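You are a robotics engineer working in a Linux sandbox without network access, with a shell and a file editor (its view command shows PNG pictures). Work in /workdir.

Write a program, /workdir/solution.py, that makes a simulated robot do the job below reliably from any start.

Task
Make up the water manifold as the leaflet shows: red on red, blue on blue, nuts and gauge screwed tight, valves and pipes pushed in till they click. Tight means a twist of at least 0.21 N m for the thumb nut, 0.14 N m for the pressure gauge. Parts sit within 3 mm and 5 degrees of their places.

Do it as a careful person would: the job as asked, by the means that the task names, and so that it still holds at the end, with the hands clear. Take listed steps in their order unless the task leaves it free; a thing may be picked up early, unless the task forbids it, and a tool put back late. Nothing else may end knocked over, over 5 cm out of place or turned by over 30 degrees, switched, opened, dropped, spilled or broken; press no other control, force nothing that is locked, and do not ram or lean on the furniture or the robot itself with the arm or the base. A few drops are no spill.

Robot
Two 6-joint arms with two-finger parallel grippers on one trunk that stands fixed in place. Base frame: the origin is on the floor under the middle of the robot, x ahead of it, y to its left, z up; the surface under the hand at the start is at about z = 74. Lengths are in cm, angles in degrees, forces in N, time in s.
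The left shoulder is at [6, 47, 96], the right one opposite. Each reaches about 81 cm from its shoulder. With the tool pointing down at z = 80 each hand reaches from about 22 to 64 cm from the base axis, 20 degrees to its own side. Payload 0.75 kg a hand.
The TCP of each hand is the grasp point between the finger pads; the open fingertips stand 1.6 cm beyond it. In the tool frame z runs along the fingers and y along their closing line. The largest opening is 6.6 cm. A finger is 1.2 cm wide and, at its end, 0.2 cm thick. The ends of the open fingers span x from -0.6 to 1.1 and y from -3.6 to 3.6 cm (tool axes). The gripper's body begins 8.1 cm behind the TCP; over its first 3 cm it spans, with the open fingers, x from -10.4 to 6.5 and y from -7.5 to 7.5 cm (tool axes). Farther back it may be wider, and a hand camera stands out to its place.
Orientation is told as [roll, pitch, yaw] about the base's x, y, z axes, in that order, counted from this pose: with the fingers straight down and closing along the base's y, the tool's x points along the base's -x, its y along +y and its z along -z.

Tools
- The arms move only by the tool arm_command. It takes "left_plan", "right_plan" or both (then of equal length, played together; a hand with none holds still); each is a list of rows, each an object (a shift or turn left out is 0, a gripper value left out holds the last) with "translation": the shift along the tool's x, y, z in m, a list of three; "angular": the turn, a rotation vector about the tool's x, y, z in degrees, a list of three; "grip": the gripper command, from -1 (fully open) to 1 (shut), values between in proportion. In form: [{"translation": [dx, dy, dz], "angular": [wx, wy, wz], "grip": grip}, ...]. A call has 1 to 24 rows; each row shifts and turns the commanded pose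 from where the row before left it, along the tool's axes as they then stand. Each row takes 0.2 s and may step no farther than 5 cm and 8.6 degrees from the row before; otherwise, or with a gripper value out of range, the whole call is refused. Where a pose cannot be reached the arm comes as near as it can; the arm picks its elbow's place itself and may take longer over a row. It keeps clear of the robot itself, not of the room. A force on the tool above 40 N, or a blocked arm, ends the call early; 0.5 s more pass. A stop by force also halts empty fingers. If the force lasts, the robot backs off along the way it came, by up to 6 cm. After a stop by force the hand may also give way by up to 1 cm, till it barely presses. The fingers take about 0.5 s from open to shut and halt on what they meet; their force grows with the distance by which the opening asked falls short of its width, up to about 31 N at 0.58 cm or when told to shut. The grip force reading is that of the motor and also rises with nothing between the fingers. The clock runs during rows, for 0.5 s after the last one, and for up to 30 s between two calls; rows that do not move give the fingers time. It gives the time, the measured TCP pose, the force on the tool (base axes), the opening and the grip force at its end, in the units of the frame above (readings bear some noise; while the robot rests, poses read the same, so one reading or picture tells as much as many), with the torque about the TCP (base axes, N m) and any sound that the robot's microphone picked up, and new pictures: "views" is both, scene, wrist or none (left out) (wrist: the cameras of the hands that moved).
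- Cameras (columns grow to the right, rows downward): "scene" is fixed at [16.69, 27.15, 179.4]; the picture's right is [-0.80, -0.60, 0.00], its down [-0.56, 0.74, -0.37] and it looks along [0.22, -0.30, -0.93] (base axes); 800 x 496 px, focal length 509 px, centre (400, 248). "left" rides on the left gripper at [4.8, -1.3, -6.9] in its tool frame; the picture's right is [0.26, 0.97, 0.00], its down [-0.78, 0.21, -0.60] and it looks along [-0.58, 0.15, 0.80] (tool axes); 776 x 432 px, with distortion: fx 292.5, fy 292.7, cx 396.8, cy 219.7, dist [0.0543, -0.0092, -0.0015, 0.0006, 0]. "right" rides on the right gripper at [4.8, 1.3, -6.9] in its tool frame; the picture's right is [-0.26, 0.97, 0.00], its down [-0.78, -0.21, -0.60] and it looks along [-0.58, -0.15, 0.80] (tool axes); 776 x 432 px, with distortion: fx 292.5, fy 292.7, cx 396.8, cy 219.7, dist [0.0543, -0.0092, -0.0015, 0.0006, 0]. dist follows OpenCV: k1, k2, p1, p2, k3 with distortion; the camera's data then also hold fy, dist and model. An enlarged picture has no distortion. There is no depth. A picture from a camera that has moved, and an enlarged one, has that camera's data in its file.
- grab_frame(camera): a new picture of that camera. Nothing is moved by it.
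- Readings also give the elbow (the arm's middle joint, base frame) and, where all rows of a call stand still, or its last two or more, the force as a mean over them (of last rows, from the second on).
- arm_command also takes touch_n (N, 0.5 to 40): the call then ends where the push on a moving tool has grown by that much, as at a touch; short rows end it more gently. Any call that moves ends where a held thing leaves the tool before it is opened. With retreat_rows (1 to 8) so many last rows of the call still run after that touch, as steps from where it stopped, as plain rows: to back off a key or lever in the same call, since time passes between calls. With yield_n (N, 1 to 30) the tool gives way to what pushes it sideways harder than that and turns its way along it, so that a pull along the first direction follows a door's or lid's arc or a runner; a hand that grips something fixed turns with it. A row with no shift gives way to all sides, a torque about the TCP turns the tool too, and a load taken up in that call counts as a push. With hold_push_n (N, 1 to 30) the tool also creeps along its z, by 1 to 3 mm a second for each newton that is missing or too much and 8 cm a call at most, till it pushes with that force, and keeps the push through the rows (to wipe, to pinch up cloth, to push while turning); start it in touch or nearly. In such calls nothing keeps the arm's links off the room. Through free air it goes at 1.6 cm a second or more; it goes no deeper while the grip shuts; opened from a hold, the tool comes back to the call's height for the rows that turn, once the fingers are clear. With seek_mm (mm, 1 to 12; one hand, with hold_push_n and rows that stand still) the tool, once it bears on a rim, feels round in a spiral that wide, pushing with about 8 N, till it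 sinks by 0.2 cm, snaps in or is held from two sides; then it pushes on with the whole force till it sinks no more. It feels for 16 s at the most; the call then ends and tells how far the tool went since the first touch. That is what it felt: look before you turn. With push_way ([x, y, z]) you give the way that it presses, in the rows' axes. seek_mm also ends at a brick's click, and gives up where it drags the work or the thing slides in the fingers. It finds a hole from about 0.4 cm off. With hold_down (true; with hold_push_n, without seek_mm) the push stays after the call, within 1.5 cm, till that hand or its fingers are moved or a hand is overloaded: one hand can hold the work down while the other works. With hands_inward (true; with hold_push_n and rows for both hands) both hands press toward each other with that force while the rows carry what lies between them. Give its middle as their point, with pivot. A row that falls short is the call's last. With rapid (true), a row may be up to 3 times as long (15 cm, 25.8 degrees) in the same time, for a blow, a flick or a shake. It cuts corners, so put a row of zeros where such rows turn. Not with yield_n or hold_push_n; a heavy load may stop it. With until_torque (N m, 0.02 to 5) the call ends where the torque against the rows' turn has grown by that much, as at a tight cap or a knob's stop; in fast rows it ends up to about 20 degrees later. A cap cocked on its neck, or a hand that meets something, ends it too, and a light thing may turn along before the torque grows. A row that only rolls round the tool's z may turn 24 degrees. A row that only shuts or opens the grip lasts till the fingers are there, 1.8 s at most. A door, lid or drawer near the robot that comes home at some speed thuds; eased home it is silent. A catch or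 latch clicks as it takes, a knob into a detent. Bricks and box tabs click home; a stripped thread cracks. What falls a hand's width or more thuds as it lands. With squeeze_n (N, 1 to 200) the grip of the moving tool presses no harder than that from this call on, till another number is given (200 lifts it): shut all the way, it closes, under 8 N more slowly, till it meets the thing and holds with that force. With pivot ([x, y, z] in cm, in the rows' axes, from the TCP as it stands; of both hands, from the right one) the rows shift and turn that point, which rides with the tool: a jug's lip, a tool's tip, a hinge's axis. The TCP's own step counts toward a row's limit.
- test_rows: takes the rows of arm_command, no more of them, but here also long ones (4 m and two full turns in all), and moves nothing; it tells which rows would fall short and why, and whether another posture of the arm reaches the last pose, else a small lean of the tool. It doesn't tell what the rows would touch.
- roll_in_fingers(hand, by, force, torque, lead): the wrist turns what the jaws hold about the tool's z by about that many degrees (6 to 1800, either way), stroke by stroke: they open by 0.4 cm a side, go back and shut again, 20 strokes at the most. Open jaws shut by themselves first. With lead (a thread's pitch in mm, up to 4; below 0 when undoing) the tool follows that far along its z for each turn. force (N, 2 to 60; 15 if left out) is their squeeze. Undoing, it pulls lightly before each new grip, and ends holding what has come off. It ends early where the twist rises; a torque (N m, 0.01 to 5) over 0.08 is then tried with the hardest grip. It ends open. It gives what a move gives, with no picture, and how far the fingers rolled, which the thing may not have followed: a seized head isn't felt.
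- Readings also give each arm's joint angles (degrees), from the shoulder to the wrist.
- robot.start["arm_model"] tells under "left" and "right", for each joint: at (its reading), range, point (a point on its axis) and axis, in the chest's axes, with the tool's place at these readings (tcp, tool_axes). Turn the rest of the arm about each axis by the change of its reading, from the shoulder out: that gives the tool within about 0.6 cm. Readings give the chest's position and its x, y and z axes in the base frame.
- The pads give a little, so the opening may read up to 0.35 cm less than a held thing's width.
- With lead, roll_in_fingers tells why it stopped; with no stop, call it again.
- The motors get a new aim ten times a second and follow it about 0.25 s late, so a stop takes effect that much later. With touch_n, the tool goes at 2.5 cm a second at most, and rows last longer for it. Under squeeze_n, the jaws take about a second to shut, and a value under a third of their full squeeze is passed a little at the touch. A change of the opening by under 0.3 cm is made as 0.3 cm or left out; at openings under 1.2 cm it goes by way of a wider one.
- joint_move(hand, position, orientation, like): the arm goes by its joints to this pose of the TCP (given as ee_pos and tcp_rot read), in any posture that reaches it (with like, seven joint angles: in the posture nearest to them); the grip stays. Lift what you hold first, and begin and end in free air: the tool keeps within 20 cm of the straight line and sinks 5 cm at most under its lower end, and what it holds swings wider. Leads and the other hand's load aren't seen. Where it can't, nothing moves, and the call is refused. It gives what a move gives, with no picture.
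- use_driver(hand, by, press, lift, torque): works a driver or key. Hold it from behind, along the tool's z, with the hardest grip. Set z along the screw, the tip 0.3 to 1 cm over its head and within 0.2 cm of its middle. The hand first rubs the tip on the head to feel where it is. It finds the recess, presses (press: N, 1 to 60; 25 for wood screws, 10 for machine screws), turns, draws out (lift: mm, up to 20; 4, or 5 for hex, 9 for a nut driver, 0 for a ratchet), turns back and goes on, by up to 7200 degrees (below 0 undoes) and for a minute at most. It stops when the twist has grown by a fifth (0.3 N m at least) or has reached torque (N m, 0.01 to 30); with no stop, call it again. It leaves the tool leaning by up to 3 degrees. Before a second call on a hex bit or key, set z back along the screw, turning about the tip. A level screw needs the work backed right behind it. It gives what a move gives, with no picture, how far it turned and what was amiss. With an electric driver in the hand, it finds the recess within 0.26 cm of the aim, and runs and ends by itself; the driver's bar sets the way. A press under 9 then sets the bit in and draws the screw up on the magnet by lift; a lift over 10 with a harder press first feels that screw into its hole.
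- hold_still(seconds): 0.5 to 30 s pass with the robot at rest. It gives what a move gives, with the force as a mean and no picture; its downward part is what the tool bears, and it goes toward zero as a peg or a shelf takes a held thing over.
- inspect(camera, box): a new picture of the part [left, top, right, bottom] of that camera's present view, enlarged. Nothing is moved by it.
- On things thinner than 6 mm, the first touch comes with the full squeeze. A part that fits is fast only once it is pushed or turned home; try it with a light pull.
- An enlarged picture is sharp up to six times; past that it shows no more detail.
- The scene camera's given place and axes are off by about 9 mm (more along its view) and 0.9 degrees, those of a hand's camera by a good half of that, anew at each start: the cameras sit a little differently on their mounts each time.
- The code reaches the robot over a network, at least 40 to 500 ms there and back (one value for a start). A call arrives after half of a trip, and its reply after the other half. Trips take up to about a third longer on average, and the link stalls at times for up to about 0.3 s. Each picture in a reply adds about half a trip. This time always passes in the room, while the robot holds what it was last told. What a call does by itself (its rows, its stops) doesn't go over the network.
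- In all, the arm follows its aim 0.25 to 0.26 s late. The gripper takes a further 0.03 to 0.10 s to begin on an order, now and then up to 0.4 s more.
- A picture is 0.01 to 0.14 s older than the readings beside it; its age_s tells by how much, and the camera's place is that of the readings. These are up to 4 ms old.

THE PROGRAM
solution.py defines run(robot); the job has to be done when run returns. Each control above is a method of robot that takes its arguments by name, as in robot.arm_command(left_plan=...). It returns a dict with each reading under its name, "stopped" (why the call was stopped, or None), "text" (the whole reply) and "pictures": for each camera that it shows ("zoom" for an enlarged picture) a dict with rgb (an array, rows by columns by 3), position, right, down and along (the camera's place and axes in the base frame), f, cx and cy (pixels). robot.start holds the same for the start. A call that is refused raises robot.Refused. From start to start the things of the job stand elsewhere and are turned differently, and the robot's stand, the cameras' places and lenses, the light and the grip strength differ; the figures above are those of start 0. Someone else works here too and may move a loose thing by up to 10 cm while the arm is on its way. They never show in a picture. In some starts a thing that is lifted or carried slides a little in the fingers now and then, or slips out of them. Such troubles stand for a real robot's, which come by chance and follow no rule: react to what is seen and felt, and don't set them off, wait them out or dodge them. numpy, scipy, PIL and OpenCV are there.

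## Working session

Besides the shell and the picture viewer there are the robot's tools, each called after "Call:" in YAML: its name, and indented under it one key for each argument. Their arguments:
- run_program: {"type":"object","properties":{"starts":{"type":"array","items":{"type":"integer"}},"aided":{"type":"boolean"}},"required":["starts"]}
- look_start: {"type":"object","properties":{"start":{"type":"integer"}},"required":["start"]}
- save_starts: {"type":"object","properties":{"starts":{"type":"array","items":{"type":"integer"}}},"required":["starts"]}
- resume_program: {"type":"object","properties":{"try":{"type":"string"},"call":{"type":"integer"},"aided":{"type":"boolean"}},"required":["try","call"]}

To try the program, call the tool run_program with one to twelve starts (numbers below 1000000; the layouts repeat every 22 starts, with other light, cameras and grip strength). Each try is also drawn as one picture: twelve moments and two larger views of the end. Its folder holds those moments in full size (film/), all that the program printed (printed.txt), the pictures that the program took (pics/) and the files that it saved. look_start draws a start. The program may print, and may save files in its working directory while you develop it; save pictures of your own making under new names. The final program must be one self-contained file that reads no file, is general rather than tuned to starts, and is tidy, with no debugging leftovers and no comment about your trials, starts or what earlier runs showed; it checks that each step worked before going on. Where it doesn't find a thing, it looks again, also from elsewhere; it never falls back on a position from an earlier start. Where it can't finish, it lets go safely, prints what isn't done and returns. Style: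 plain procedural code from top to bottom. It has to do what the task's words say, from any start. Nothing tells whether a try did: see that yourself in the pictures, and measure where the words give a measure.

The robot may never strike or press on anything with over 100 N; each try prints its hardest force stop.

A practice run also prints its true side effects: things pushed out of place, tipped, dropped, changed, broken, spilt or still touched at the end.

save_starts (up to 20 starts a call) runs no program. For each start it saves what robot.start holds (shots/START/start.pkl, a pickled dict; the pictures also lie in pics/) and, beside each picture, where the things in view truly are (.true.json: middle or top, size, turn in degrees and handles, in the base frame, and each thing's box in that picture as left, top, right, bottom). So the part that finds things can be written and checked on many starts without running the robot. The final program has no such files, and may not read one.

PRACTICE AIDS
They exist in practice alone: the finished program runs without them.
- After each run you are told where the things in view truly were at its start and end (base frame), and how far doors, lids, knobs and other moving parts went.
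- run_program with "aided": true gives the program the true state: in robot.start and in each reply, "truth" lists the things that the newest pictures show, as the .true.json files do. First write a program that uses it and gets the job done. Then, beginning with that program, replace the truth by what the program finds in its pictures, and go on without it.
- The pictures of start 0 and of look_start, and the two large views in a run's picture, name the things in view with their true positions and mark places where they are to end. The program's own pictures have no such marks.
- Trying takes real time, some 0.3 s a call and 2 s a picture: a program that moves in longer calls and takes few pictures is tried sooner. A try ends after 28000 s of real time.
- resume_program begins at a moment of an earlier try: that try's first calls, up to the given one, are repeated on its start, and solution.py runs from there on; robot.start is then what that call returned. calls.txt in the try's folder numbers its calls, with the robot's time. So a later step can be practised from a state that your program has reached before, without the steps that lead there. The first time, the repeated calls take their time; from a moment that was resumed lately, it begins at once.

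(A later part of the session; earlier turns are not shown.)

```bash
cd /workdir && cat src/h_hands.py
```

```text
# ---------------------------------------------------------------- where the hands truly are

OFFSETS, SAG, MOUNT, FRAME, LOCAL = slice(0, 6), slice(6, 8), slice(8, 14), slice(14, 20), slice(20, 26)
ERROR_SPREAD = np.array([1.0, 1.0, 1.2, 2.8, 1.5, 2.8, 0.3, 0.5, 0.3, 0.3, 0.5, 0.35, 0.35, 0.35,
                         1.2, 1.2, 0.5, 0.2, 0.2, 0.6, 0.07, 0.07, 0.07, 0.15, 0.15, 0.15])
LOCAL_DOUBT = np.diag(np.r_[np.zeros(LOCAL.start), ERROR_SPREAD[LOCAL] ** 2])
# For each joint: how far its friction holds it back, how much that scatters, and how much a load changes it (degrees).
PLAY, LAG_SCATTER = np.array([0.11, 1.15, 0.28, 0.12, 0.22, 0.12]), np.array([0.07, 0.12, 0.17, 0.12, 0.14, 0.13])
LAG_CHANGE = np.array([0.1, 1.2, 0.5, 0.2, 0.25, 0.1])
STIFFNESS = np.array([0.75, 2.3, 4.2, 1.36, 0.65, 0.18])  # N m per degree
TABLE_FRAME = pose((45, 0, TABLE))
OPEN, SEEN, WELL_SEEN = 6.6, 0.45, 0.62
FEET = {'header': [(-STUD_X, 0, 0), (STUD_X, 0, 0)], 'bar': [(0, -2, 0), (0, 2, 0)]}


class Setback(Exception):
    """A step did not work out."""


def read_pose(reply, name):
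    return pose(reply[name + '_ee_pos'], Rotation.from_euler('xyz', reply[name + '_tcp_rot'], True).as_matrix() @ TOOL_DOWN)


def lag_doubt(share):
    return (share * LAG_CHANGE)[:, None, None] ** 2 * np.diag([1, 0.08])


def links_of(shoulder, tool):
    """Rough cylinders round an arm's upper arm, forearm and hand."""
    points = forward(shoulder, backward(shoulder, tool)[0])[1][[1, 2, 3, 5]]
    return [make_thing('link', (radius, round(norm(end - start))), pose(start, Rotation.align_vectors([end - start], [Z])[0].as_matrix()))
            for radius, start, end in zip((6, 5, 8), points, points[1:])]


def parking_pose(shoulder, eye):
    """A drawn-in pose at the robot's side in which the arm hides little of the table from the scene camera."""
    def hidden(tool):
        return np.isfinite(cast(links_of(shoulder, tool), eye, rays)[0]).sum() // 4

    rays = unit(grid_over(np.arange(27, 75, 3), np.arange(-50, 66, 3), TABLE) - eye)
    azimuths = np.sign(shoulder[1]) * np.arange(60, 136, 15)
    return min([pose(shoulder + turn(Z * azimuth) @ (18, 0, 5), tool_rotation(azimuth)) for azimuth in azimuths], key=hidden)


def make_arm(start, name):
    """An arm: its readings, its commanded pose, its joints' friction and the errors of its readings."""
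    shoulder, read = np.add(start['chest position'], start['arm_model'][name]['point'][1]), read_pose(start, name)
    return Record(name=name, side=np.sign(shoulder[1]), shoulder=shoulder, read=read, command=read,
                  joints=backward(shoulder, read)[0], width=start[name + '_gripper_width'],
                  mount=inverse(read) @ make_view(start['pictures'][name]).pose,
                  bias=np.zeros(6), play=PLAY.copy(), lag_covariance=lag_doubt(1.0),
                  errors=np.zeros(len(ERROR_SPREAD)), covariance=np.diag(ERROR_SPREAD ** 2), held=None, hold=None,
                  parking=parking_pose(shoulder, np.array(start['pictures']['scene']['position'])), origin=None, target=None, failures=[], has_bearings=False)


def joint_errors(joints, errors):
    """How far the joints stand from their readings: a fixed offset, and a sag that grows with the reach."""
    upper, forearm = np.sin(np.radians([joints[1] + UPPER_BEND, joints[1] + joints[2]]))
    return errors[OFFSETS] + np.r_[0, errors[SAG] * (1.5 * upper + forearm - 1.8, forearm - 1), 0, 0, 0]


def tool_at(arm, joints, errors):
    tool = forward(arm.shoulder, joints + joint_errors(joints, errors))[0]
    return about(TABLE_FRAME, errors[FRAME]) @ tool @ twist_pose(errors[LOCAL])


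def tool_pose(arm):
    return tool_at(arm, arm.joints, arm.errors)


def camera_pose(arm, errors):
    return tool_at(arm, arm.joints, errors) @ arm.mount @ twist_pose(errors[MOUNT])


def true_joints(arm, tools):
    """The true joint angles that bring the tool to these poses, and the reach that is left."""
    return backward(arm.shoulder, inverse(about(TABLE_FRAME, arm.errors[FRAME])) @ tools @ inverse(twist_pose(arm.errors[LOCAL])))


def joints_to_read(arm, tool):
    joints = true_joints(arm, tool)[0]
    return joints - joint_errors(joints, arm.errors)


def take_readings(job, reply):
    job.heard += str(reply.get('heard') or '')
    for arm in job.arms:
        arm.read, arm.width = read_pose(reply, arm.name), reply[arm.name + '_gripper_width']
        before, arm.joints = arm.joints, backward(arm.shoulder, arm.read)[0]
        fading = np.ones(len(arm.errors))
        fading[LOCAL] = np.exp(-norm(arm.joints - before) / 30)
        arm.errors = arm.errors * fading
        arm.covariance = arm.covariance * np.outer(fading, fading) + np.diag((1 - fading ** 2) * ERROR_SPREAD ** 2)
        if arm.held:
            arm.held.pose = tool_pose(arm) @ arm.hold


def learn_errors(arm, view, camera, frame, things, freedoms, others, wide):
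    """Fits the things to a hand camera's view and corrects the arm's errors by it (a Kalman filter).

    camera gives that camera's pose among the things for any errors. A poor fit is tried again with a less sure hand.
    """
    def fit_with(covariance):
        expected = slope @ covariance @ slope.T
        unsure = bool((np.sqrt(np.diag(expected)) > np.repeat([0.2, 0.4], 3)).any())
        return fit(view, things, [freedom(things, frame, np.linalg.cholesky(expected))] + freedoms, others, [0] * unsure + wide)

    view.pose = camera(arm.errors)
    nudged = [camera(arm.errors + 0.01 * nudge) @ inverse(view.pose) for nudge in np.eye(len(arm.errors))]
    slope = np.array([pose_twist(inverse(frame) @ move @ frame) / 0.01 for move in nudged]).T
    result = fit_with(arm.covariance)
    if result.count > 60 and result.share < WELL_SEEN:
        second = fit_with(arm.covariance + 25 * LOCAL_DOUBT)
        debug('  second fit', result.share, second.share)  #dbg
        if second.share > max(result.share + 0.1, 0.55):
            result, arm.covariance = second, arm.covariance + 25 * LOCAL_DOUBT
    result.good = result.count > 60 and result.share > SEEN
    if result.good:
        expected = slope @ arm.covariance @ slope.T
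        gain = arm.covariance @ slope.T @ inverse(expected)
        left = 0.9 * result.covariance + 0.1 * inverse(inverse(expected) + np.diag([1e2] * 3 + [25.0] * 3))
        arm.errors = arm.errors + gain @ pose_twist(inverse(frame) @ inverse(result.moves[0]) @ frame)
        arm.covariance = arm.covariance + gain @ (left - expected) @ gain.T
        view.pose = inverse(result.moves[0]) @ view.pose
    return result


def fingers_of(arm, tool, kind='finger'):
    return [make_thing(kind, side, tool @ pose(Y * side * arm.width / 2)) for side in (-1, 1)]


def hand_view(job, arm):
    return make_view(send(job, arm, [arm.command], views='wrist')['pictures'][arm.name])


def calibrate_camera(job, arm):
    """Finds how the hand camera sits on its mount from the fingertips in its picture."""
    tips = fingers_of(arm, np.eye(4), 'fingertip')
    return learn_errors(arm, hand_view(job, arm), lambda errors: arm.mount @ twist_pose(errors[MOUNT]), np.eye(4),
                        tips, [], [], []).good


def standing(job):
    return [thing for thing in without(job.things, [arm.held for arm in job.arms]) if not is_lost(thing)]


def group_of(job, thing):
    """The thing and all that rests on it."""
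    resting = without([other for other in job.things if other.base is thing], [arm.held for arm in job.arms])
    return [thing] + [member for other in resting for member in group_of(job, other)]


def room_without(job, thing):
    return make_room(without(standing(job), group_of(job, thing)))


def top_down(job):
    """The things on the table, each before those that rest on it."""
    return [member for thing in standing(job) if thing.base is None for member in group_of(job, thing) if member.kind != 'table']


def move_group(job, thing, move):
    for member in group_of(job, thing):
        member.pose = move @ member.pose


def slack_of(thing):
    """How far a thing may lie from where it was seen last: shifts and turns about its middle."""
    if thing.kind in (*BASES, 'header', 'bar'):
        return np.array([0.25, 0.25, 0, 0, 0, 2.0 if thing.kind == 'bar' else 0.6])
    if thing.pose[2, 2] < 0.9:
        return np.array([0.3, 0.3, 0.05, 3.0, 3.0, 3.0])
    tilt, rise = 0.8 * (thing.kind != 'nut'), 0.08 * (thing.depth > 0 and not (thing.seat and thing.seat.done))
    return np.array([0.25, 0.25, rise, tilt, tilt, 5.0 * (thing.kind == 'valve')])


def look(job, arm, focus=()):
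    """Takes a picture with the hand camera and corrects the hand's pose by it, and the places of the things in focus.

    focus lists things with their slack, each before those that rest on it. Gives the view with the share of all
    edges that were found, and with that share and the number of edge points for each thing in focus.
    """
    view, things, tool = hand_view(job, arm), standing(job), tool_pose(arm)
    arm.covariance = arm.covariance + LOCAL_DOUBT / 3
    loose, slacks = top_down(job), {id(thing): slack for thing, slack in focus}
    freedoms = [freedom(group_of(job, thing), pose(centre_of(thing)), slacks.get(id(thing), 0.35 * slack_of(thing)))
                for thing in loose]
    result = learn_errors(arm, view, lambda errors: camera_pose(arm, errors), tool, things, freedoms,
                          fingers_of(arm, tool) + [arm.held] * bool(arm.held), [1 + index_of(loose, thing) for thing, _ in focus])
    if arm.held:
        arm.held.pose = tool_pose(arm) @ arm.hold
    debug('look', result.count, result.share, base_twist(tool, tool_pose(arm)))  #dbg
    snap(view, [Record(shape=t.shape, pose=inverse(result.moves[0]) @ p) for t, p in zip(things, result.poses)], fingers_of(arm, tool_pose(arm)) + [arm.held] * bool(arm.held))  #dbg
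    view.share, view.shares, view.counts = result.share * result.good, [], []
    for thing, _ in focus:
        group = [index_of(things, other) for other in group_of(job, thing)]
        count = result.counts[group].sum()
        view.counts.append(count)
        view.shares.append(result.shares[group] @ result.counts[group] / count if result.good and count >= 15 else 0.0)
        found = inverse(result.moves[0]) @ result.poses[group[0]]
        debug('  focus', thing.kind, count, view.shares[-1], base_twist(thing.pose, found))  #dbg
        if min(view.shares) > SEEN:
            move_group(job, thing, found @ inverse(thing.pose))
    return view


def see_held(job, arm, view):
    """Finds how the part sits between the fingers: as it sat, farther off, or slid down. Tells whether it is seen."""
    def fit_within(slack, drop):
        copy = [make_thing(part.kind, part.colour, shifted(part.pose, Z * -drop))]
        return fit(view, copy, [freedom(copy, tool @ pose(PAD), slack * spread)], standing(job) + fingers_of(arm, tool), [0])

    tool, part = tool_pose(arm), arm.held
    view.pose = camera_pose(arm, arm.errors)
    spread = np.c_[np.diag([0.15, 0.03, 0.15, 0.5, 2.5, 0.5]), np.r_[0, 0, 0, 2.5 * arm.hold[:3, :3] @ GRIP[part.kind][2]]]
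    spread = np.linalg.cholesky(spread @ spread.T)
    result = fit_within(1, 0)
    for drop, enough, least in ((0, 0.86, 0), (1.3, SEEN, WELL_SEEN), (2.6, SEEN, WELL_SEEN)):
        if result.share < enough and (drop == 0 or part.kind in ('valve', 'pipe')):
            wide = fit_within(4, drop)
            debug('  wide', drop, result.count, result.share, wide.count, wide.share)  #dbg
            if wide.share > max(result.share + 0.1, least) and wide.count > 0.7 * result.count * (result.share > SEEN):
                result = wide
    seen = result.count >= 15 and result.share > SEEN
    debug('held', result.count, result.share, pose_twist(inverse(tool @ pose(PAD)) @ result.moves[0] @ tool @ pose(PAD)))  #dbg
    if seen:
        part.pose, arm.hold = result.poses[0], inverse(tool) @ result.poses[0]
    snap(view, [part], standing(job) + fingers_of(arm, tool), 'h')  #dbg
    return seen


def see_handle(job, arm, view, valve):
    """Tells whether the view shows a valve's handle where it should be. If not, the valve gets the turn that fits best."""
    def fit_at(yaw):
        at = valve.pose @ flat_pose(0, 0, 0, yaw)
        handle, body = ([make_thing(kind, valve.colour, at)] for kind in ('handle', 'valve body'))
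        result = fit(view, handle, [freedom(handle, at, (0.05, 0.05, 0.1, 0, 0, 7))], others + body, [0])
        behind = norm(centre_of(handle[0]) - view.pose[:3, 3]) / 4
        result.score = result.count * (result.share - 0.6) + behind + (0.3 * result.count + 2.5) * (yaw == 0)
        return result

    others = without(standing(job), [valve]) + fingers_of(arm, tool_pose(arm))
    expected = fit_at(0)
    debug('handle', expected.count, expected.share)  #dbg
    if expected.share > SEEN:
        return True
    best = max([expected] + [fit_at(yaw) for yaw in range(20, 360, 20)], key=lambda result: result.score)
    debug('handle turned', best.count, best.share, yaw_of(inverse(valve.pose) @ best.poses[0]))  #dbg
    if best is not expected:
        valve.pose = valve.pose @ flat_pose(0, 0, 0, yaw_of(inverse(valve.pose) @ best.poses[0]))
        valve.attitude = valve.pose[:3, :3]
    return False


# ---------------------------------------------------------------- moving the hands

def forget_command(arm):
    """Goes on from the measured pose after the robot has changed the commanded one by itself."""
    arm.command, arm.bias, arm.lag_covariance = arm.read, np.zeros(6), lag_doubt(1.0) + np.diag([0.3, 0])


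def send(job, arm, commands, grip=None, **options):
    """Plays commanded poses as rows, till their end or a stop."""
    rows = []
    for command in commands:
        twist = base_twist(arm.command, command)
        count = int(max(norm(twist[:3]) / 4.9, norm(twist[3:]) / 8.4) / (3 if options.get('rapid') else 1)) + 1
        for _ in range(count):
            before, arm.command = arm.command, twisted(arm.command, twist / count)
            step = pose_twist(inverse(before) @ arm.command)
            rows.append({'translation': (step[:3] / 100).tolist(), 'angular': step[3:].tolist()})
    if grip is not None:
        rows[0]['grip'] = grip
    for first in range(0, len(rows), 24):
        reply = job.robot.arm_command(**{arm.name + '_plan': rows[first:first + 24]}, **options)
        take_readings(job, reply)
        reply['short'] = bool(reply['stopped']) or any('out of reach' in key for key in reply)
        if reply['short']:
            forget_command(arm)
            break
    return reply


def joint_lag(arm):
    return backward(arm.shoulder, arm.command)[0] - arm.joints


def follow(job, arm, path, free=True, **options):
    """Moves through joint readings. Each joint is commanded ahead by as much as its friction holds it back."""
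    start, way, commands = arm.joints, np.zeros(6), []
    for before, joints in zip([start, *path], path):
        way = np.clip(way + (joints - before) / 0.12, -1, 1)
        commands.append(forward(arm.shoulder, np.clip(joints + arm.bias + way * arm.play, JOINT_LOW, JOINT_HIGH))[0])
    reply = send(job, arm, commands + commands[-1:], **options)
    arm.lag_covariance = arm.lag_covariance + lag_doubt(min(0.05 + np.abs(arm.joints - start).max() / 40, 1))
    if free and not reply['short']:
        debug('  lag', arm.name[0], arm.joints.round(0), way.round(0), joint_lag(arm), arm.bias, arm.held and arm.held.kind)  #dbg
        learn_lag(arm, way)
    return reply


def learn_lag(arm, way):
    """Corrects each joint's sag and friction by how far it stayed behind its command (a Kalman filter)."""
    slope = np.c_[np.ones(6), way] * (np.abs(way) > 0.9)[:, None]
    across = np.einsum('jab,jb->ja', arm.lag_covariance, slope)
    gain = across / ((across * slope).sum(1) + LAG_SCATTER ** 2)[:, None]
    change = gain * (joint_lag(arm) - arm.bias - way * arm.play)[:, None]
    arm.bias, arm.play = arm.bias + change[:, 0], np.clip(arm.play + change[:, 1], 0.4 * PLAY, 2 * PLAY)
    arm.lag_covariance = arm.lag_covariance - gain[:, :, None] * across[:, None]


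def eased(count):
    """Fractions of a way that start and end gently."""
    return 0.5 - 0.5 * np.cos(np.pi * np.arange(1, count + 1) / count)


def glide(job, arm, goal, step=1.5, **options):
    """Moves the tool along a straight line."""
    start = tool_pose(arm)
    twist = base_twist(start, goal)
    count = int(max(norm(twist[:3]) / step, norm(twist[3:]) / (3 * step))) + 1
    return follow(job, arm, [joints_to_read(arm, twisted(start, twist * share)) for share in eased(count)], **options)


def miss_of(arm, goal):
    """How far the hand, or the foot of the part in it, is from a goal in cm; height and turn count for less."""
    tool, points = tool_pose(arm), apply(arm.hold, FEET.get(arm.held.kind, [(0, 0, 0)])) if arm.held else PAD[None]
    offsets = (apply(tool, points) - apply(goal, points)) * (1, 1, 0.4)
    return np.hypot(norm(offsets, axis=1).max(), gap(tool, goal)[1] / 15)


def settle(job, arm, goal, tolerance):
    """Glides to a goal and corrects what the readings show to be missing."""
    for _ in range(4):
        if miss_of(arm, goal) < tolerance:
            break
        glide(job, arm, goal)
        debug('  settle', miss_of(arm, goal), base_twist(goal, tool_pose(arm)))  #dbg


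def grip_for(width):
    return float(np.clip(1 - 2 * width / OPEN, -1, 1))


def set_opening(job, arm, width, **options):
    return send(job, arm, [arm.command], grip=grip_for(width), **options)


def raised(arm, tool, rise):
    """The tool's pose so much higher, drawn in toward the shoulder as far as the reach asks."""
    wrist = tool[:3, 3] - HAND_LENGTH * tool[:3, 2] - arm.shoulder
    allowed = np.sqrt(max(max(norm(wrist), 56) ** 2 - (wrist[2] + rise) ** 2, 400))
    return shifted(tool, np.r_[min(allowed - norm(wrist[:2]), 0) * unit(wrist[:2]), rise])


def load_clearance(room, arm, tools, opening):
    """The gap between the room's things and the hand with what it holds."""
    gaps = arm_clearance(room, arm, tools, opening)
    if arm.held:
        gaps = np.minimum(gaps, clearance(room, spread_out(tools @ arm.hold, skin_of(arm.held.kind, arm.held.colour)), 0.2))
    return gaps


def paced(path, tools):
    """A path of joint readings cut into rows that start and end gently."""
    lengths = np.r_[0, np.cumsum([max(np.divide(gap(a, b), (3.0, 7.5))) + 1e-6 for a, b in zip(tools, tools[1:])])]
    count = int(lengths[-1]) + 4
    speeds = np.minimum(np.minimum(np.arange(count), np.arange(count)[::-1]) + 0.5, 3)
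    return np.array([np.interp(np.cumsum(speeds) / speeds.sum() * lengths[-1], lengths, column) for column in path.T]).T


def way_over(room, arm, goal):
    """The lowest way up, across and down to a tool pose that keeps well clear of the room's things."""
    start = tool_pose(arm)
    for height in max(start[2, 3], goal[2, 3]) + np.arange(0, 33, 3.0):
        up, down = (np.unwrap([joints_to_read(arm, raised(arm, end, rise)) for rise in np.linspace(0, height - end[2, 3], 8)],
                              period=360, axis=0) for end in (start, goal))
        path = np.clip(np.r_[up, np.linspace(up[-1], down[-1], 40), down[::-1]], JOINT_LOW + 2, JOINT_HIGH - 2)
        tools = np.array([tool_at(arm, joints, arm.errors) for joints in path])
        gaps = load_clearance(room, arm, tools, arm.width)
        if load_clearance(room, arm, pose(Z * -2.0) @ tools[8:-8], arm.width).min() > 2.0 and gaps.min() > min(gaps[0], gaps[-1], 1) - 0.3:
            return paced(path, tools)
    raise Setback('no clear way for the arm was found')


def still_held(arm):
    if arm.held and arm.width < min(width_for(arm.held.kind, inverse(arm.hold)), GRIP[arm.held.kind][0]) - 0.6:
        part, arm.held = arm.held, None
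        lose(part)
        raise Setback(f'the {name_of(part)} slipped out of the fingers')


def travel(job, arm, goal):
    room = make_room(standing(job))
    for _ in range(3):
        reply = follow(job, arm, way_over(room, arm, goal))
        still_held(arm)
        if not reply['short']:
            return
    raise Setback('the arm was stopped on its way')


def is_parked(arm):
    return gap(tool_pose(arm), arm.parking)[0] < 6


def park(job, arm):
    if not is_parked(arm):
        travel(job, arm, arm.parking)
    arm.target = None


def park_other(job, arm):
    park(job, without(job.arms, [arm])[0])
```

```bash
cd /workdir && cat src/i_plan.py
```

```text
# ---------------------------------------------------------------- planning grasps and hand-overs

LEAST_REACH_LEFT, RISE, NARROWING, REGRASP_COST, MAKESHIFT_COST = 2.6, 4.0, 0.7, 14.0, 25.0
LEANS = (-90, -75, -60, -50, -40, -30, -20, -10, 0, 10, 20, 30, 40, 50, 60, 75, 90)
FULL_TURN = range(0, 360, 15)
# For each kind: its width between the fingers, how much wider they open, and the axis about which it is round or long.
GRIP = {'valve': (2.45, 1.4, Z), 'pipe': (1.5, 1.7, Z), 'nut': (3.1, 1.4, Z), 'gauge': (4.9, 1.5, Z),
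        'header': (2.4, 2.6, X), 'bar': (2.4, 1.4, Y), 'board': (3.04, 1.4, Z)}
# For a round part that stands on its rim: its thickness, and the radius and height at which its faces are held.
FACES = {'nut': (1.7, 0.4, 0.85), 'gauge': (2.15, 2.0, 3.25)}


def width_for(kind, holds):
    """A part's width between the fingers, for tool poses in its frame."""
    if kind in FACES:
        return np.where(np.abs(holds[..., 2, 1]) > 0.7, FACES[kind][0], GRIP[kind][0])
    if kind != 'valve':
        return np.full(holds.shape[:-2], GRIP[kind][0])
    height = (holds @ np.r_[PAD, 1])[..., 2]
    return np.select([height < 2, (height < 6) & (np.abs(holds[..., 1, 1]) > 0.79)], [1.5, 3.62], GRIP[kind][0])


def opening_for(kind, holds):
    return width_for(kind, holds) + GRIP[kind][1]


def pinch(point, azimuth, lean, roll=0):
    """The tool's pose, in a part's frame, in which the pads meet at this point."""
    return pose(point, turn(Z * azimuth) @ turn(X * roll) @ tool_rotation(0, lean)) @ pose(-PAD)


def closes_freely(shape, tool, width):
    """Whether nothing that sticks out of the part gets between the fingers."""
    x, y, z = apply(inverse(tool), shape.edges[:, :3]).T
    x0, x1, inner, _ = finger_section(z)
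    between = (z < 1.85) & (x > x0 - 0.25) & (x < x1 + 0.25) & (np.abs(y) < OPEN / 2)
    return not (between & (np.abs(y) > width / 2 + inner + 0.15)).any()


def makeshift_ways(heights, azimuths):
    """Holds with the very tips, from the side or from the foot, for a part that lies far off or near to something."""
    return [((0, 0, z) - short * pinch((0, 0, z), azimuth, lean)[:3, 2], azimuth, lean, 0, MAKESHIFT_COST + 20 * short)
            for z in heights for azimuth in azimuths for short in (0.25, 0.55)
            for lean in (*range(-150, -60, 20), *range(70, 160, 20), 180)]


def valve_ways():
    """A valve is held beside its handle or across it, and best by the flats of its socket."""
    beside = [((0, 0, z), azimuth, lean, 0, (lean / 25) ** 2 + (z < 6) / 2 + (azimuth % 45 == 0))
              for z in (5.9, 6.8) for azimuth in np.arange(0, 360, 22.5) for lean in LEANS[1:-1] if abs(wrap(azimuth, 180)) > 40]
    beside = [way for way in beside if closes_freely(shape_of('valve', RED), pinch(*way[:4]), GRIP['valve'][0] + 0.1)]
    across = [(turn(Z * (side + off)) @ (-0.25 * np.sign(lean), (-0.6, 0.6)[side > 0], 4.7), side + off, lean, 0,
               (lean / 35) ** 2 + (off / 15) ** 2 + 1 if abs(lean) <= 90 else MAKESHIFT_COST)
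              for side in (0, 180) for off in range(-30, 31, 10) for lean in (-135, -110, *LEANS, 110, 135)]
    return beside + across + makeshift_ways((0.9, 7.1), FULL_TURN)


def end_on_cost(kind, colour, tool):
    """The hand camera can't tell the tilt of a long part that it sees end-on."""
    aside = angle_between(apply(tool, CAMERA) - Z * shape_of(kind, colour).high[2], Z)
    return (max(34 - aside, 0) / {'pipe': 9, 'valve': 13}.get(kind, np.inf)) ** 2


@cache
def grasps_of(kind, colour):
    """The ways to hold a part: tool poses in its frame with their costs, and the turns that leave the part the same."""
    spins = [np.eye(4)]
    if kind == 'header':
        ways = [((0.3, 0, 2.5), azimuth, lean, roll, (lean / 30) ** 2 + (roll / 25) ** 2)
                for azimuth in (0, 180) for lean in LEANS[3:-3] for roll in (-110, *LEANS, 110)]
        ways += [((PORT_X[1], 0, 5.0), azimuth, lean, 0, 50) for azimuth in (90, 270) for lean in (-110, *LEANS, 110)]
    elif kind == 'bar':
        spins.append(flat_pose(0, 0, 0, 180))
        ways = [((0, y, 1.15 + abs(roll) / 40), 90, lean, roll, (lean / 30) ** 2 + abs(y) / 2 + (roll / 4) ** 2)
                for y in (-3, 0, 3) for lean in LEANS[3:-3] for roll in (-14, -7, 0, 7, 14)]
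    elif kind == 'board':
        ways = [((x, y, BOARD_HEIGHT + 1.2), azimuth, lean, 0, (lean / 15) ** 2) for x in (-STUD_X, STUD_X)
                for y in (-ROW_Y, ROW_Y) for azimuth in (90, 270) for lean in LEANS[4:-4]]
    elif kind == 'valve':
        ways = valve_ways()
    else:
        spins = [flat_pose(0, 0, 0, azimuth) for azimuth in FULL_TURN]
        heights = {'pipe': (6.0, 7.4), 'nut': (1.35,), 'gauge': (3.2,)}[kind]
        ways = [((0, 0, z), 0, lean, 0, (lean / 25) ** 2 + (z > 7)) for z in heights for lean in LEANS]
        ways += [((0, 0, heights[0]), 0, lean, 0, 15) for lean in (-3, 3)] * (kind in TIGHT) + makeshift_ways((heights[0] - 0.3,), (0,))
        ways = [way for way in ways if closes_freely(shape_of(kind, colour), pinch(*way[:4]), GRIP[kind][0] + 0.1)]
        ways += [((0, -side * FACES[kind][1], FACES[kind][2]), 0, 0, side * 90, 2 * MAKESHIFT_COST) for side in (-1, 1) if kind in FACES]
    tools = np.array([pinch(*way[:4]) for way in ways])
    costs = [way[4] + end_on_cost(kind, colour, tool) for way, tool in zip(ways, tools)]
    return Record(tools=tools, costs=np.array(costs), spins=np.array(spins))


def posture_costs(arm, tools):
    """How awkward each of these tool poses is for the arm; infinite where it can't get there."""
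    joints, left = true_joints(arm, tools)
    joints = joints - arm.errors[OFFSETS]
    inside = np.minimum(joints - JOINT_LOW, JOINT_HIGH - joints).min(-1)
    cost = (np.maximum(6.5 - left, 0) / 1.6) ** 2 + (np.maximum(28 - joints[..., 4], 0) / 7) ** 2
    cost += (np.maximum(25 - inside, 0) / 15) ** 2 + (np.maximum(left - 25, 0) / 6) ** 2
    beside = stand_clearance(arm, tools)
    cost += np.maximum(4.5 - beside, 0) ** 2 + (np.maximum(LEAST_REACH_LEFT + 0.8 - left, 0) / 0.25) ** 2
    cost += np.maximum(7 - inside, 0) ** 2
    return np.where((inside > 2.5) & (joints[..., 4] > 10) & (left > LEAST_REACH_LEFT) & (beside > 1.5), cost, np.inf), joints


def can_reach(arm, tool):
    return np.isfinite(posture_costs(arm, tool[None])[0][0])


def reach_costs(arm, tools):
    """The cost of coming down to each of these tool poses from above; it is higher where something went wrong before."""
    (low, low_joints), (high, high_joints) = posture_costs(arm, tools), posture_costs(arm, pose(Z * RISE) @ tools)
    camera_rise = tools[..., 2, :3] @ arm.mount[:3, 2]
    cost = (low + high) / 2 + (np.maximum(camera_rise + 0.6, 0) / 0.3) ** 2
    for failed in arm.failures:
        cost += 8 * ((norm((tools - failed)[..., :3, 3], axis=-1) < 2.5) & (norm((tools - failed)[..., :3, :3], axis=(-2, -1)) < 0.45))
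    return np.where(np.abs(high_joints - low_joints).max(-1) < 45, cost, np.inf)


@cache
def room_of_part(kind, colour, up):
    """A room with nothing but the part, afloat, with this direction of its own upward; and the part's pose in it."""
    at = pose(Z * (TABLE + 16), Rotation.align_vectors([Z], [up])[0].as_matrix())
    return make_room([make_thing(kind, colour, at)]), at


def own_clearance(part, at, holds):
    """The gap between a part at this pose and the open hand, at each of these tool poses in its frame."""
    room, afloat = room_of_part(part.kind, part.colour, tuple(at[2, :3].round(1)))
    return hand_clearance(room, afloat @ holds, opening_for(part.kind, holds))


def grasp_costs(room, arm, part, at, tools):
    """The cost of taking or leaving the part, at this pose, with each of the tool poses given in its frame.

    A grasp that is only clear with the fingers less open and a little higher costs much more.
    """
    costs = reach_costs(arm, at @ tools)
    reached = np.isfinite(costs)
    if room is not None and reached.any():
        holds = tools[reached]
        openings, own_gaps = opening_for(part.kind, holds), 3 * own_clearance(part, at, holds)
        gaps = np.minimum(arm_clearance(room, arm, at @ holds, openings), own_gaps)
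        extra, tight = np.where(gaps > 0.1, 1 / np.maximum(gaps, 0.2) ** 2, np.inf), (gaps <= 0.1) & (own_gaps > 0.1)
        if tight.any():
            extra[tight] = np.where(arm_clearance(room, arm, shifted(at, Z * 0.3) @ holds[tight], openings[tight] - NARROWING) > 0.1, 45, np.inf)
        costs[reached] += extra
    return costs


def make_place(base, at, depth=0.0, cost=0.0, seat=None):
    """A place for a part: on what, where on that, and how deep it has to be lowered into it."""
    return Record(base=base, at=at, depth=depth, cost=cost, seat=seat)


def pose_of(place):
    return place.base.pose @ place.at


def can_screw(holds):
    return holds[..., 2, 2] < -0.99


def hides_handle(holds):
    """Whether a valve's body hides its handle from the hand camera, for tool poses in the valve's frame."""
    x, y, _ = np.moveaxis(holds[..., :3, :] @ np.r_[CAMERA, 1], -1, 0)
    return y > 1.3 * np.abs(x) + 1


def place_costs(room, arm, part, place, holds):
    """The costs of the holds (tool poses in the part's frame) at a place, for each spin of the part."""
    costs = grasp_costs(room, arm, part, pose_of(place), grasps_of(part.kind, part.colour).spins[:, None] @ holds)
    if place.seat and part.kind in TIGHT:
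        costs[:, ~can_screw(holds)] += np.inf if place.seat.part else REGRASP_COST
    if place.seat and part.kind == 'valve':
        costs[:, hides_handle(holds)] += REGRASP_COST * (4 if place.seat.part else 1)
    return costs


def free_holes(job, part):
    """The empty holes in the trays that can keep this part upright."""
    taken, places = np.array([thing.pose[:3, 3] for thing in without(standing(job), [part])]), []
    for tray in of_kind(job, 'tray') * (part.kind in SUNK):
        for kind, slot, hole in tray_slots(tray.colour):
            fits = hole and (kind != 'gauge' or part.kind == 'gauge')
            if fits and norm(taken - apply(tray.pose, slot[:3, 3]), axis=1).min() > 1.5:
                depth = SUNK[part.kind] + 1.2 * (part.kind == 'gauge' != kind)
                places += [make_place(tray, flat_pose(*slot[:2, 3], TRAY_HEIGHT - depth, yaw), depth, (kind != part.kind) / 2)
                           for yaw in range(0, 360, 45 if part.kind == 'valve' else 360)]
    return places


def rest_rotation(job, part, spot, attempt, random):
    """A way in which a part might be set down at a spot, and its cost. Mostly that is the way in which it lay.

    A header is mostly set upright, another part that stands on its head is mostly laid on its side, and a lying part
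    that has to be stood up mostly gets its top turned toward a shoulder.
    """
    attitude, yaw, on_head = part.attitude, random.uniform(0, 360), is_on_head(part)
    if part.kind == 'header':
        stays = is_lying(part) and attempt % 3 == 0
        yaw = yaw if attempt % 2 else random.normal(90 * attempt, 12)
        return turn(Z * yaw) @ turn(X * np.copysign(90, attitude[2, 1]) * stays), 1
    if part.kind == 'bar' or not is_lying(part) or (on_head and attempt % 7 == 0):
        return turn(Z * yaw) @ attitude, 1 + 20 * (part.kind in SUNK)
    attitude = turn(Y * 90) if on_head else attitude
    if part.kind == 'valve':
        attitude = rolled_down(pose(rotation=turn(Y * np.copysign(90, -attitude[2, 0]))))[:3, :3]
    if attempt % 6 > 1 + 2 * on_head:
        yaw = random.normal(azimuth_of(job.arms[attempt % 2].shoulder - spot) - azimuth_of(attitude[:, 2]), 30)
    return turn(Z * yaw) @ attitude, 1


def flat_rests(job, room, part):
    """Clear flat spots on the trays and on the table between them where the part can be set down."""
    places, random, most = [], np.random.default_rng(job.doubt), 100 + 50 * job.doubt
    skin = skin_of(part.kind, part.colour)
    for attempt in range(40 * most):
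        span = 1.5 if part.kind == 'header' and attempt % 2 == 0 else 14
        ends = [apply(tray.pose, (random.uniform(-span, span), 0, 0)) for tray in of_kind(job, 'tray')]
        spot = ends[0] + random.beta(0.45, 0.45) * (ends[1] - ends[0])
        rotation, cost = rest_rotation(job, part, spot, attempt, random)
        at = pose(spot, rotation) @ pose(-skin.mean(0))
        points = apply(at, skin)
        tops = top_at(room, points)
        lift = Z * (tops.max() - points[:, 2].min())
        if np.ptp(tops) < 0.1 and clearance(room, points + lift + Z * 0.3) > 1.2:
            base = base_under(job, spot)
            places.append(make_place(base, inverse(base.pose) @ shifted(at, lift), cost=cost))
            if len(places) == most:
                break
    return places


def covers(thing, point):
    local = apply(inverse(thing.pose), point)[:2]
    return bool((local > thing.shape.low[:2]).all() and (local < thing.shape.high[:2]).all())


def base_under(job, point):
    return next((thing for thing in standing(job) if thing.kind in ('tray', 'board') and covers(thing, point)), job.things[0])


def is_lying(part):
    return part.attitude[2, 2] < 0.7


def is_on_head(part):
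    return part.attitude[2, 2] < -0.7


def plan_route(job, part, goals, with_rests):
    """The cheapest way to bring a part to one of the goals, by way of rests where one grasp won't do.

    Gives the first arm and grasp, and all places with the cost that is left once the part is there.
    """
    room, grasps = room_without(job, part), grasps_of(part.kind, part.colour)
    picks = np.array([grasp_costs(room, arm, part, part.pose, grasps.spins[:, None] @ grasps.tools) for arm in job.arms])
    awkward = is_lying(part) if part.kind == 'header' else is_on_head(part)
    useful = (grasps.costs < MAKESHIFT_COST) | np.isfinite(picks).any((0, 1)) | awkward
    holds, hold_costs = grasps.tools[useful], grasps.costs[useful] + job.doubt * job.random.random((2, useful.sum()))
    places = goals + (free_holes(job, part) + flat_rests(job, room, part) if with_rests else [])
    costs = np.array([[place_costs(room, arm, part, place, holds).min(0) for place in places] for arm in job.arms])
    fees = np.array([place.cost + REGRASP_COST * (index >= len(goals)) for index, place in enumerate(places)])
    left = np.where(np.arange(len(places)) < len(goals), fees, np.inf)
    for _ in range(4):
        onward = (costs + left[:, None]).min(1) + hold_costs
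        left[len(goals):] = ((costs + onward[:, None]).min((0, 2)) + fees)[len(goals):]
    totals = picks[..., useful] + onward[:, None]
    arm, spin, grasp = np.unravel_index(totals.argmin(), totals.shape)
    return Record(part=part, cost=totals.min(), arm=job.arms[arm], spin=grasps.spins[spin], hold=holds[grasp],
                  places=places, left=left, room=room)


def best_route(job, parts, goals):
    """The cheapest route of any of these parts."""
    routes = [plan_route(job, part, goals, False) for part in parts]
    if min(route.cost for route in routes) > 1.3 * REGRASP_COST and not parts[0].seat:
        routes = [plan_route(job, part, goals, True) for part in parts]
    route = min(routes, key=lambda route: route.cost)
    if not np.isfinite(route.cost):
        look_closer(job, route.part)
        raise Setback(f'no way to carry the {name_of(route.part)} was found')
    return route


def best_place(arm, route):
    """Where to bring the part as it truly sits in the hand, or nearly so, and with which spin; None if nowhere."""
    holds = np.array([inverse(arm.hold), route.hold])
    doubts = [0, 8 if max(np.divide(gap(*holds), (0.8, 20))) < 1 else np.inf]
    totals = np.array([(place_costs(route.room, arm, arm.held, place, holds) + doubts).min(1) + left
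                       for place, left in zip(route.places, route.left)])
    if not np.isfinite(totals).any():
        return None
    place, spin = np.unravel_index(totals.argmin(), totals.shape)
    return route.places[place], grasps_of(arm.held.kind, arm.held.colour).spins[spin]


def make_seats():
    """The parts' places on the board in the leaflet's order, each with the seat under it and how deep it goes in."""
    def seat(kind, colour, x, y, z, depth, under=None):
        return Record(kind=kind, colour=colour, at=flat_pose(x, y, BOARD_HEIGHT + z), depth=depth, under=under,
                      part=None, fast=False, done=False)

    headers = {colour: seat('header', colour, 0, side * ROW_Y, 0, 0.94) for colour, side in SIDE.items()}
    clamped = STUD_TOP - BOARD_HEIGHT - BLOCK_HEIGHT
    bars = [seat('bar', None, x, 0, BLOCK_HEIGHT, clamped) for x in (-STUD_X, STUD_X)]
    nuts = [seat('nut', None, x, 0, BLOCK_HEIGHT + 1.2, clamped - 1.2) for x in (-STUD_X, STUD_X)]
    gauge = seat('gauge', None, GAUGE_X, ROW_Y, GAUGE_PORT_TOP - 0.95, 0.95, headers[BLUE])
    valves = [seat('valve', colour, x, side * ROW_Y, PORT_TOP - SUNK['valve'], SUNK['valve'], headers[colour])
              for colour, side in SIDE.items() for x in PORT_X]
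    pipes = [seat('pipe', valve.colour, *valve.at[:2, 3], PORT_TOP + VALVE_TOP - SUNK['valve'] - 2.3, 2.3, valve) for valve in valves]
    return [*headers.values(), *bars, *nuts, gauge, *valves, *pipes]


def place_of(job, seat):
    """A seat as a place on the part under it, or on the board."""
    if seat.under:
        return make_place(seat.under.part, inverse(seat.under.at) @ seat.at, seat.depth, seat=seat)
    return make_place(of_kind(job, 'board')[0], seat.at, seat.depth, seat=seat)


def open_seats(job):
    """The unfinished seats of the leaflet's current step."""
    unfinished = [seat for seat in job.seats if not seat.done]
    return [seat for seat in unfinished if seat.kind == unfinished[0].kind]


def parts_for(job, seat):
    """The parts that could go in a seat."""
    return [part for part in standing(job) if (part.kind, part.colour) == (seat.kind, seat.colour) and part.seat is None]


def lying_in(job, seat):
    """The loose parts that lie where a seat's part has to go."""
    points = apply(pose_of(place_of(job, seat)), skin_of(seat.kind, seat.colour))
    return [part for part in standing(job) if part.kind in RESTS and not part.depth and clearance(make_room([part]), points) <= 0]


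def part_for(job, seat):
    """The part that suits a seat best when the like seats get theirs too."""
    seats, parts = [other for other in open_seats(job) if other.colour == seat.colour and not other.part], parts_for(job, seat)
    costs = [[min(plan_route(job, part, [place_of(job, other)], False).cost, 2 * REGRASP_COST)
              + (norm((part.pose - pose_of(place_of(job, other)))[:3, 3]) / 20) ** 2 for part in parts] for other in seats]
    return [parts[column] for row, column in zip(*linear_sum_assignment(costs)) if seats[row] is seat]
```

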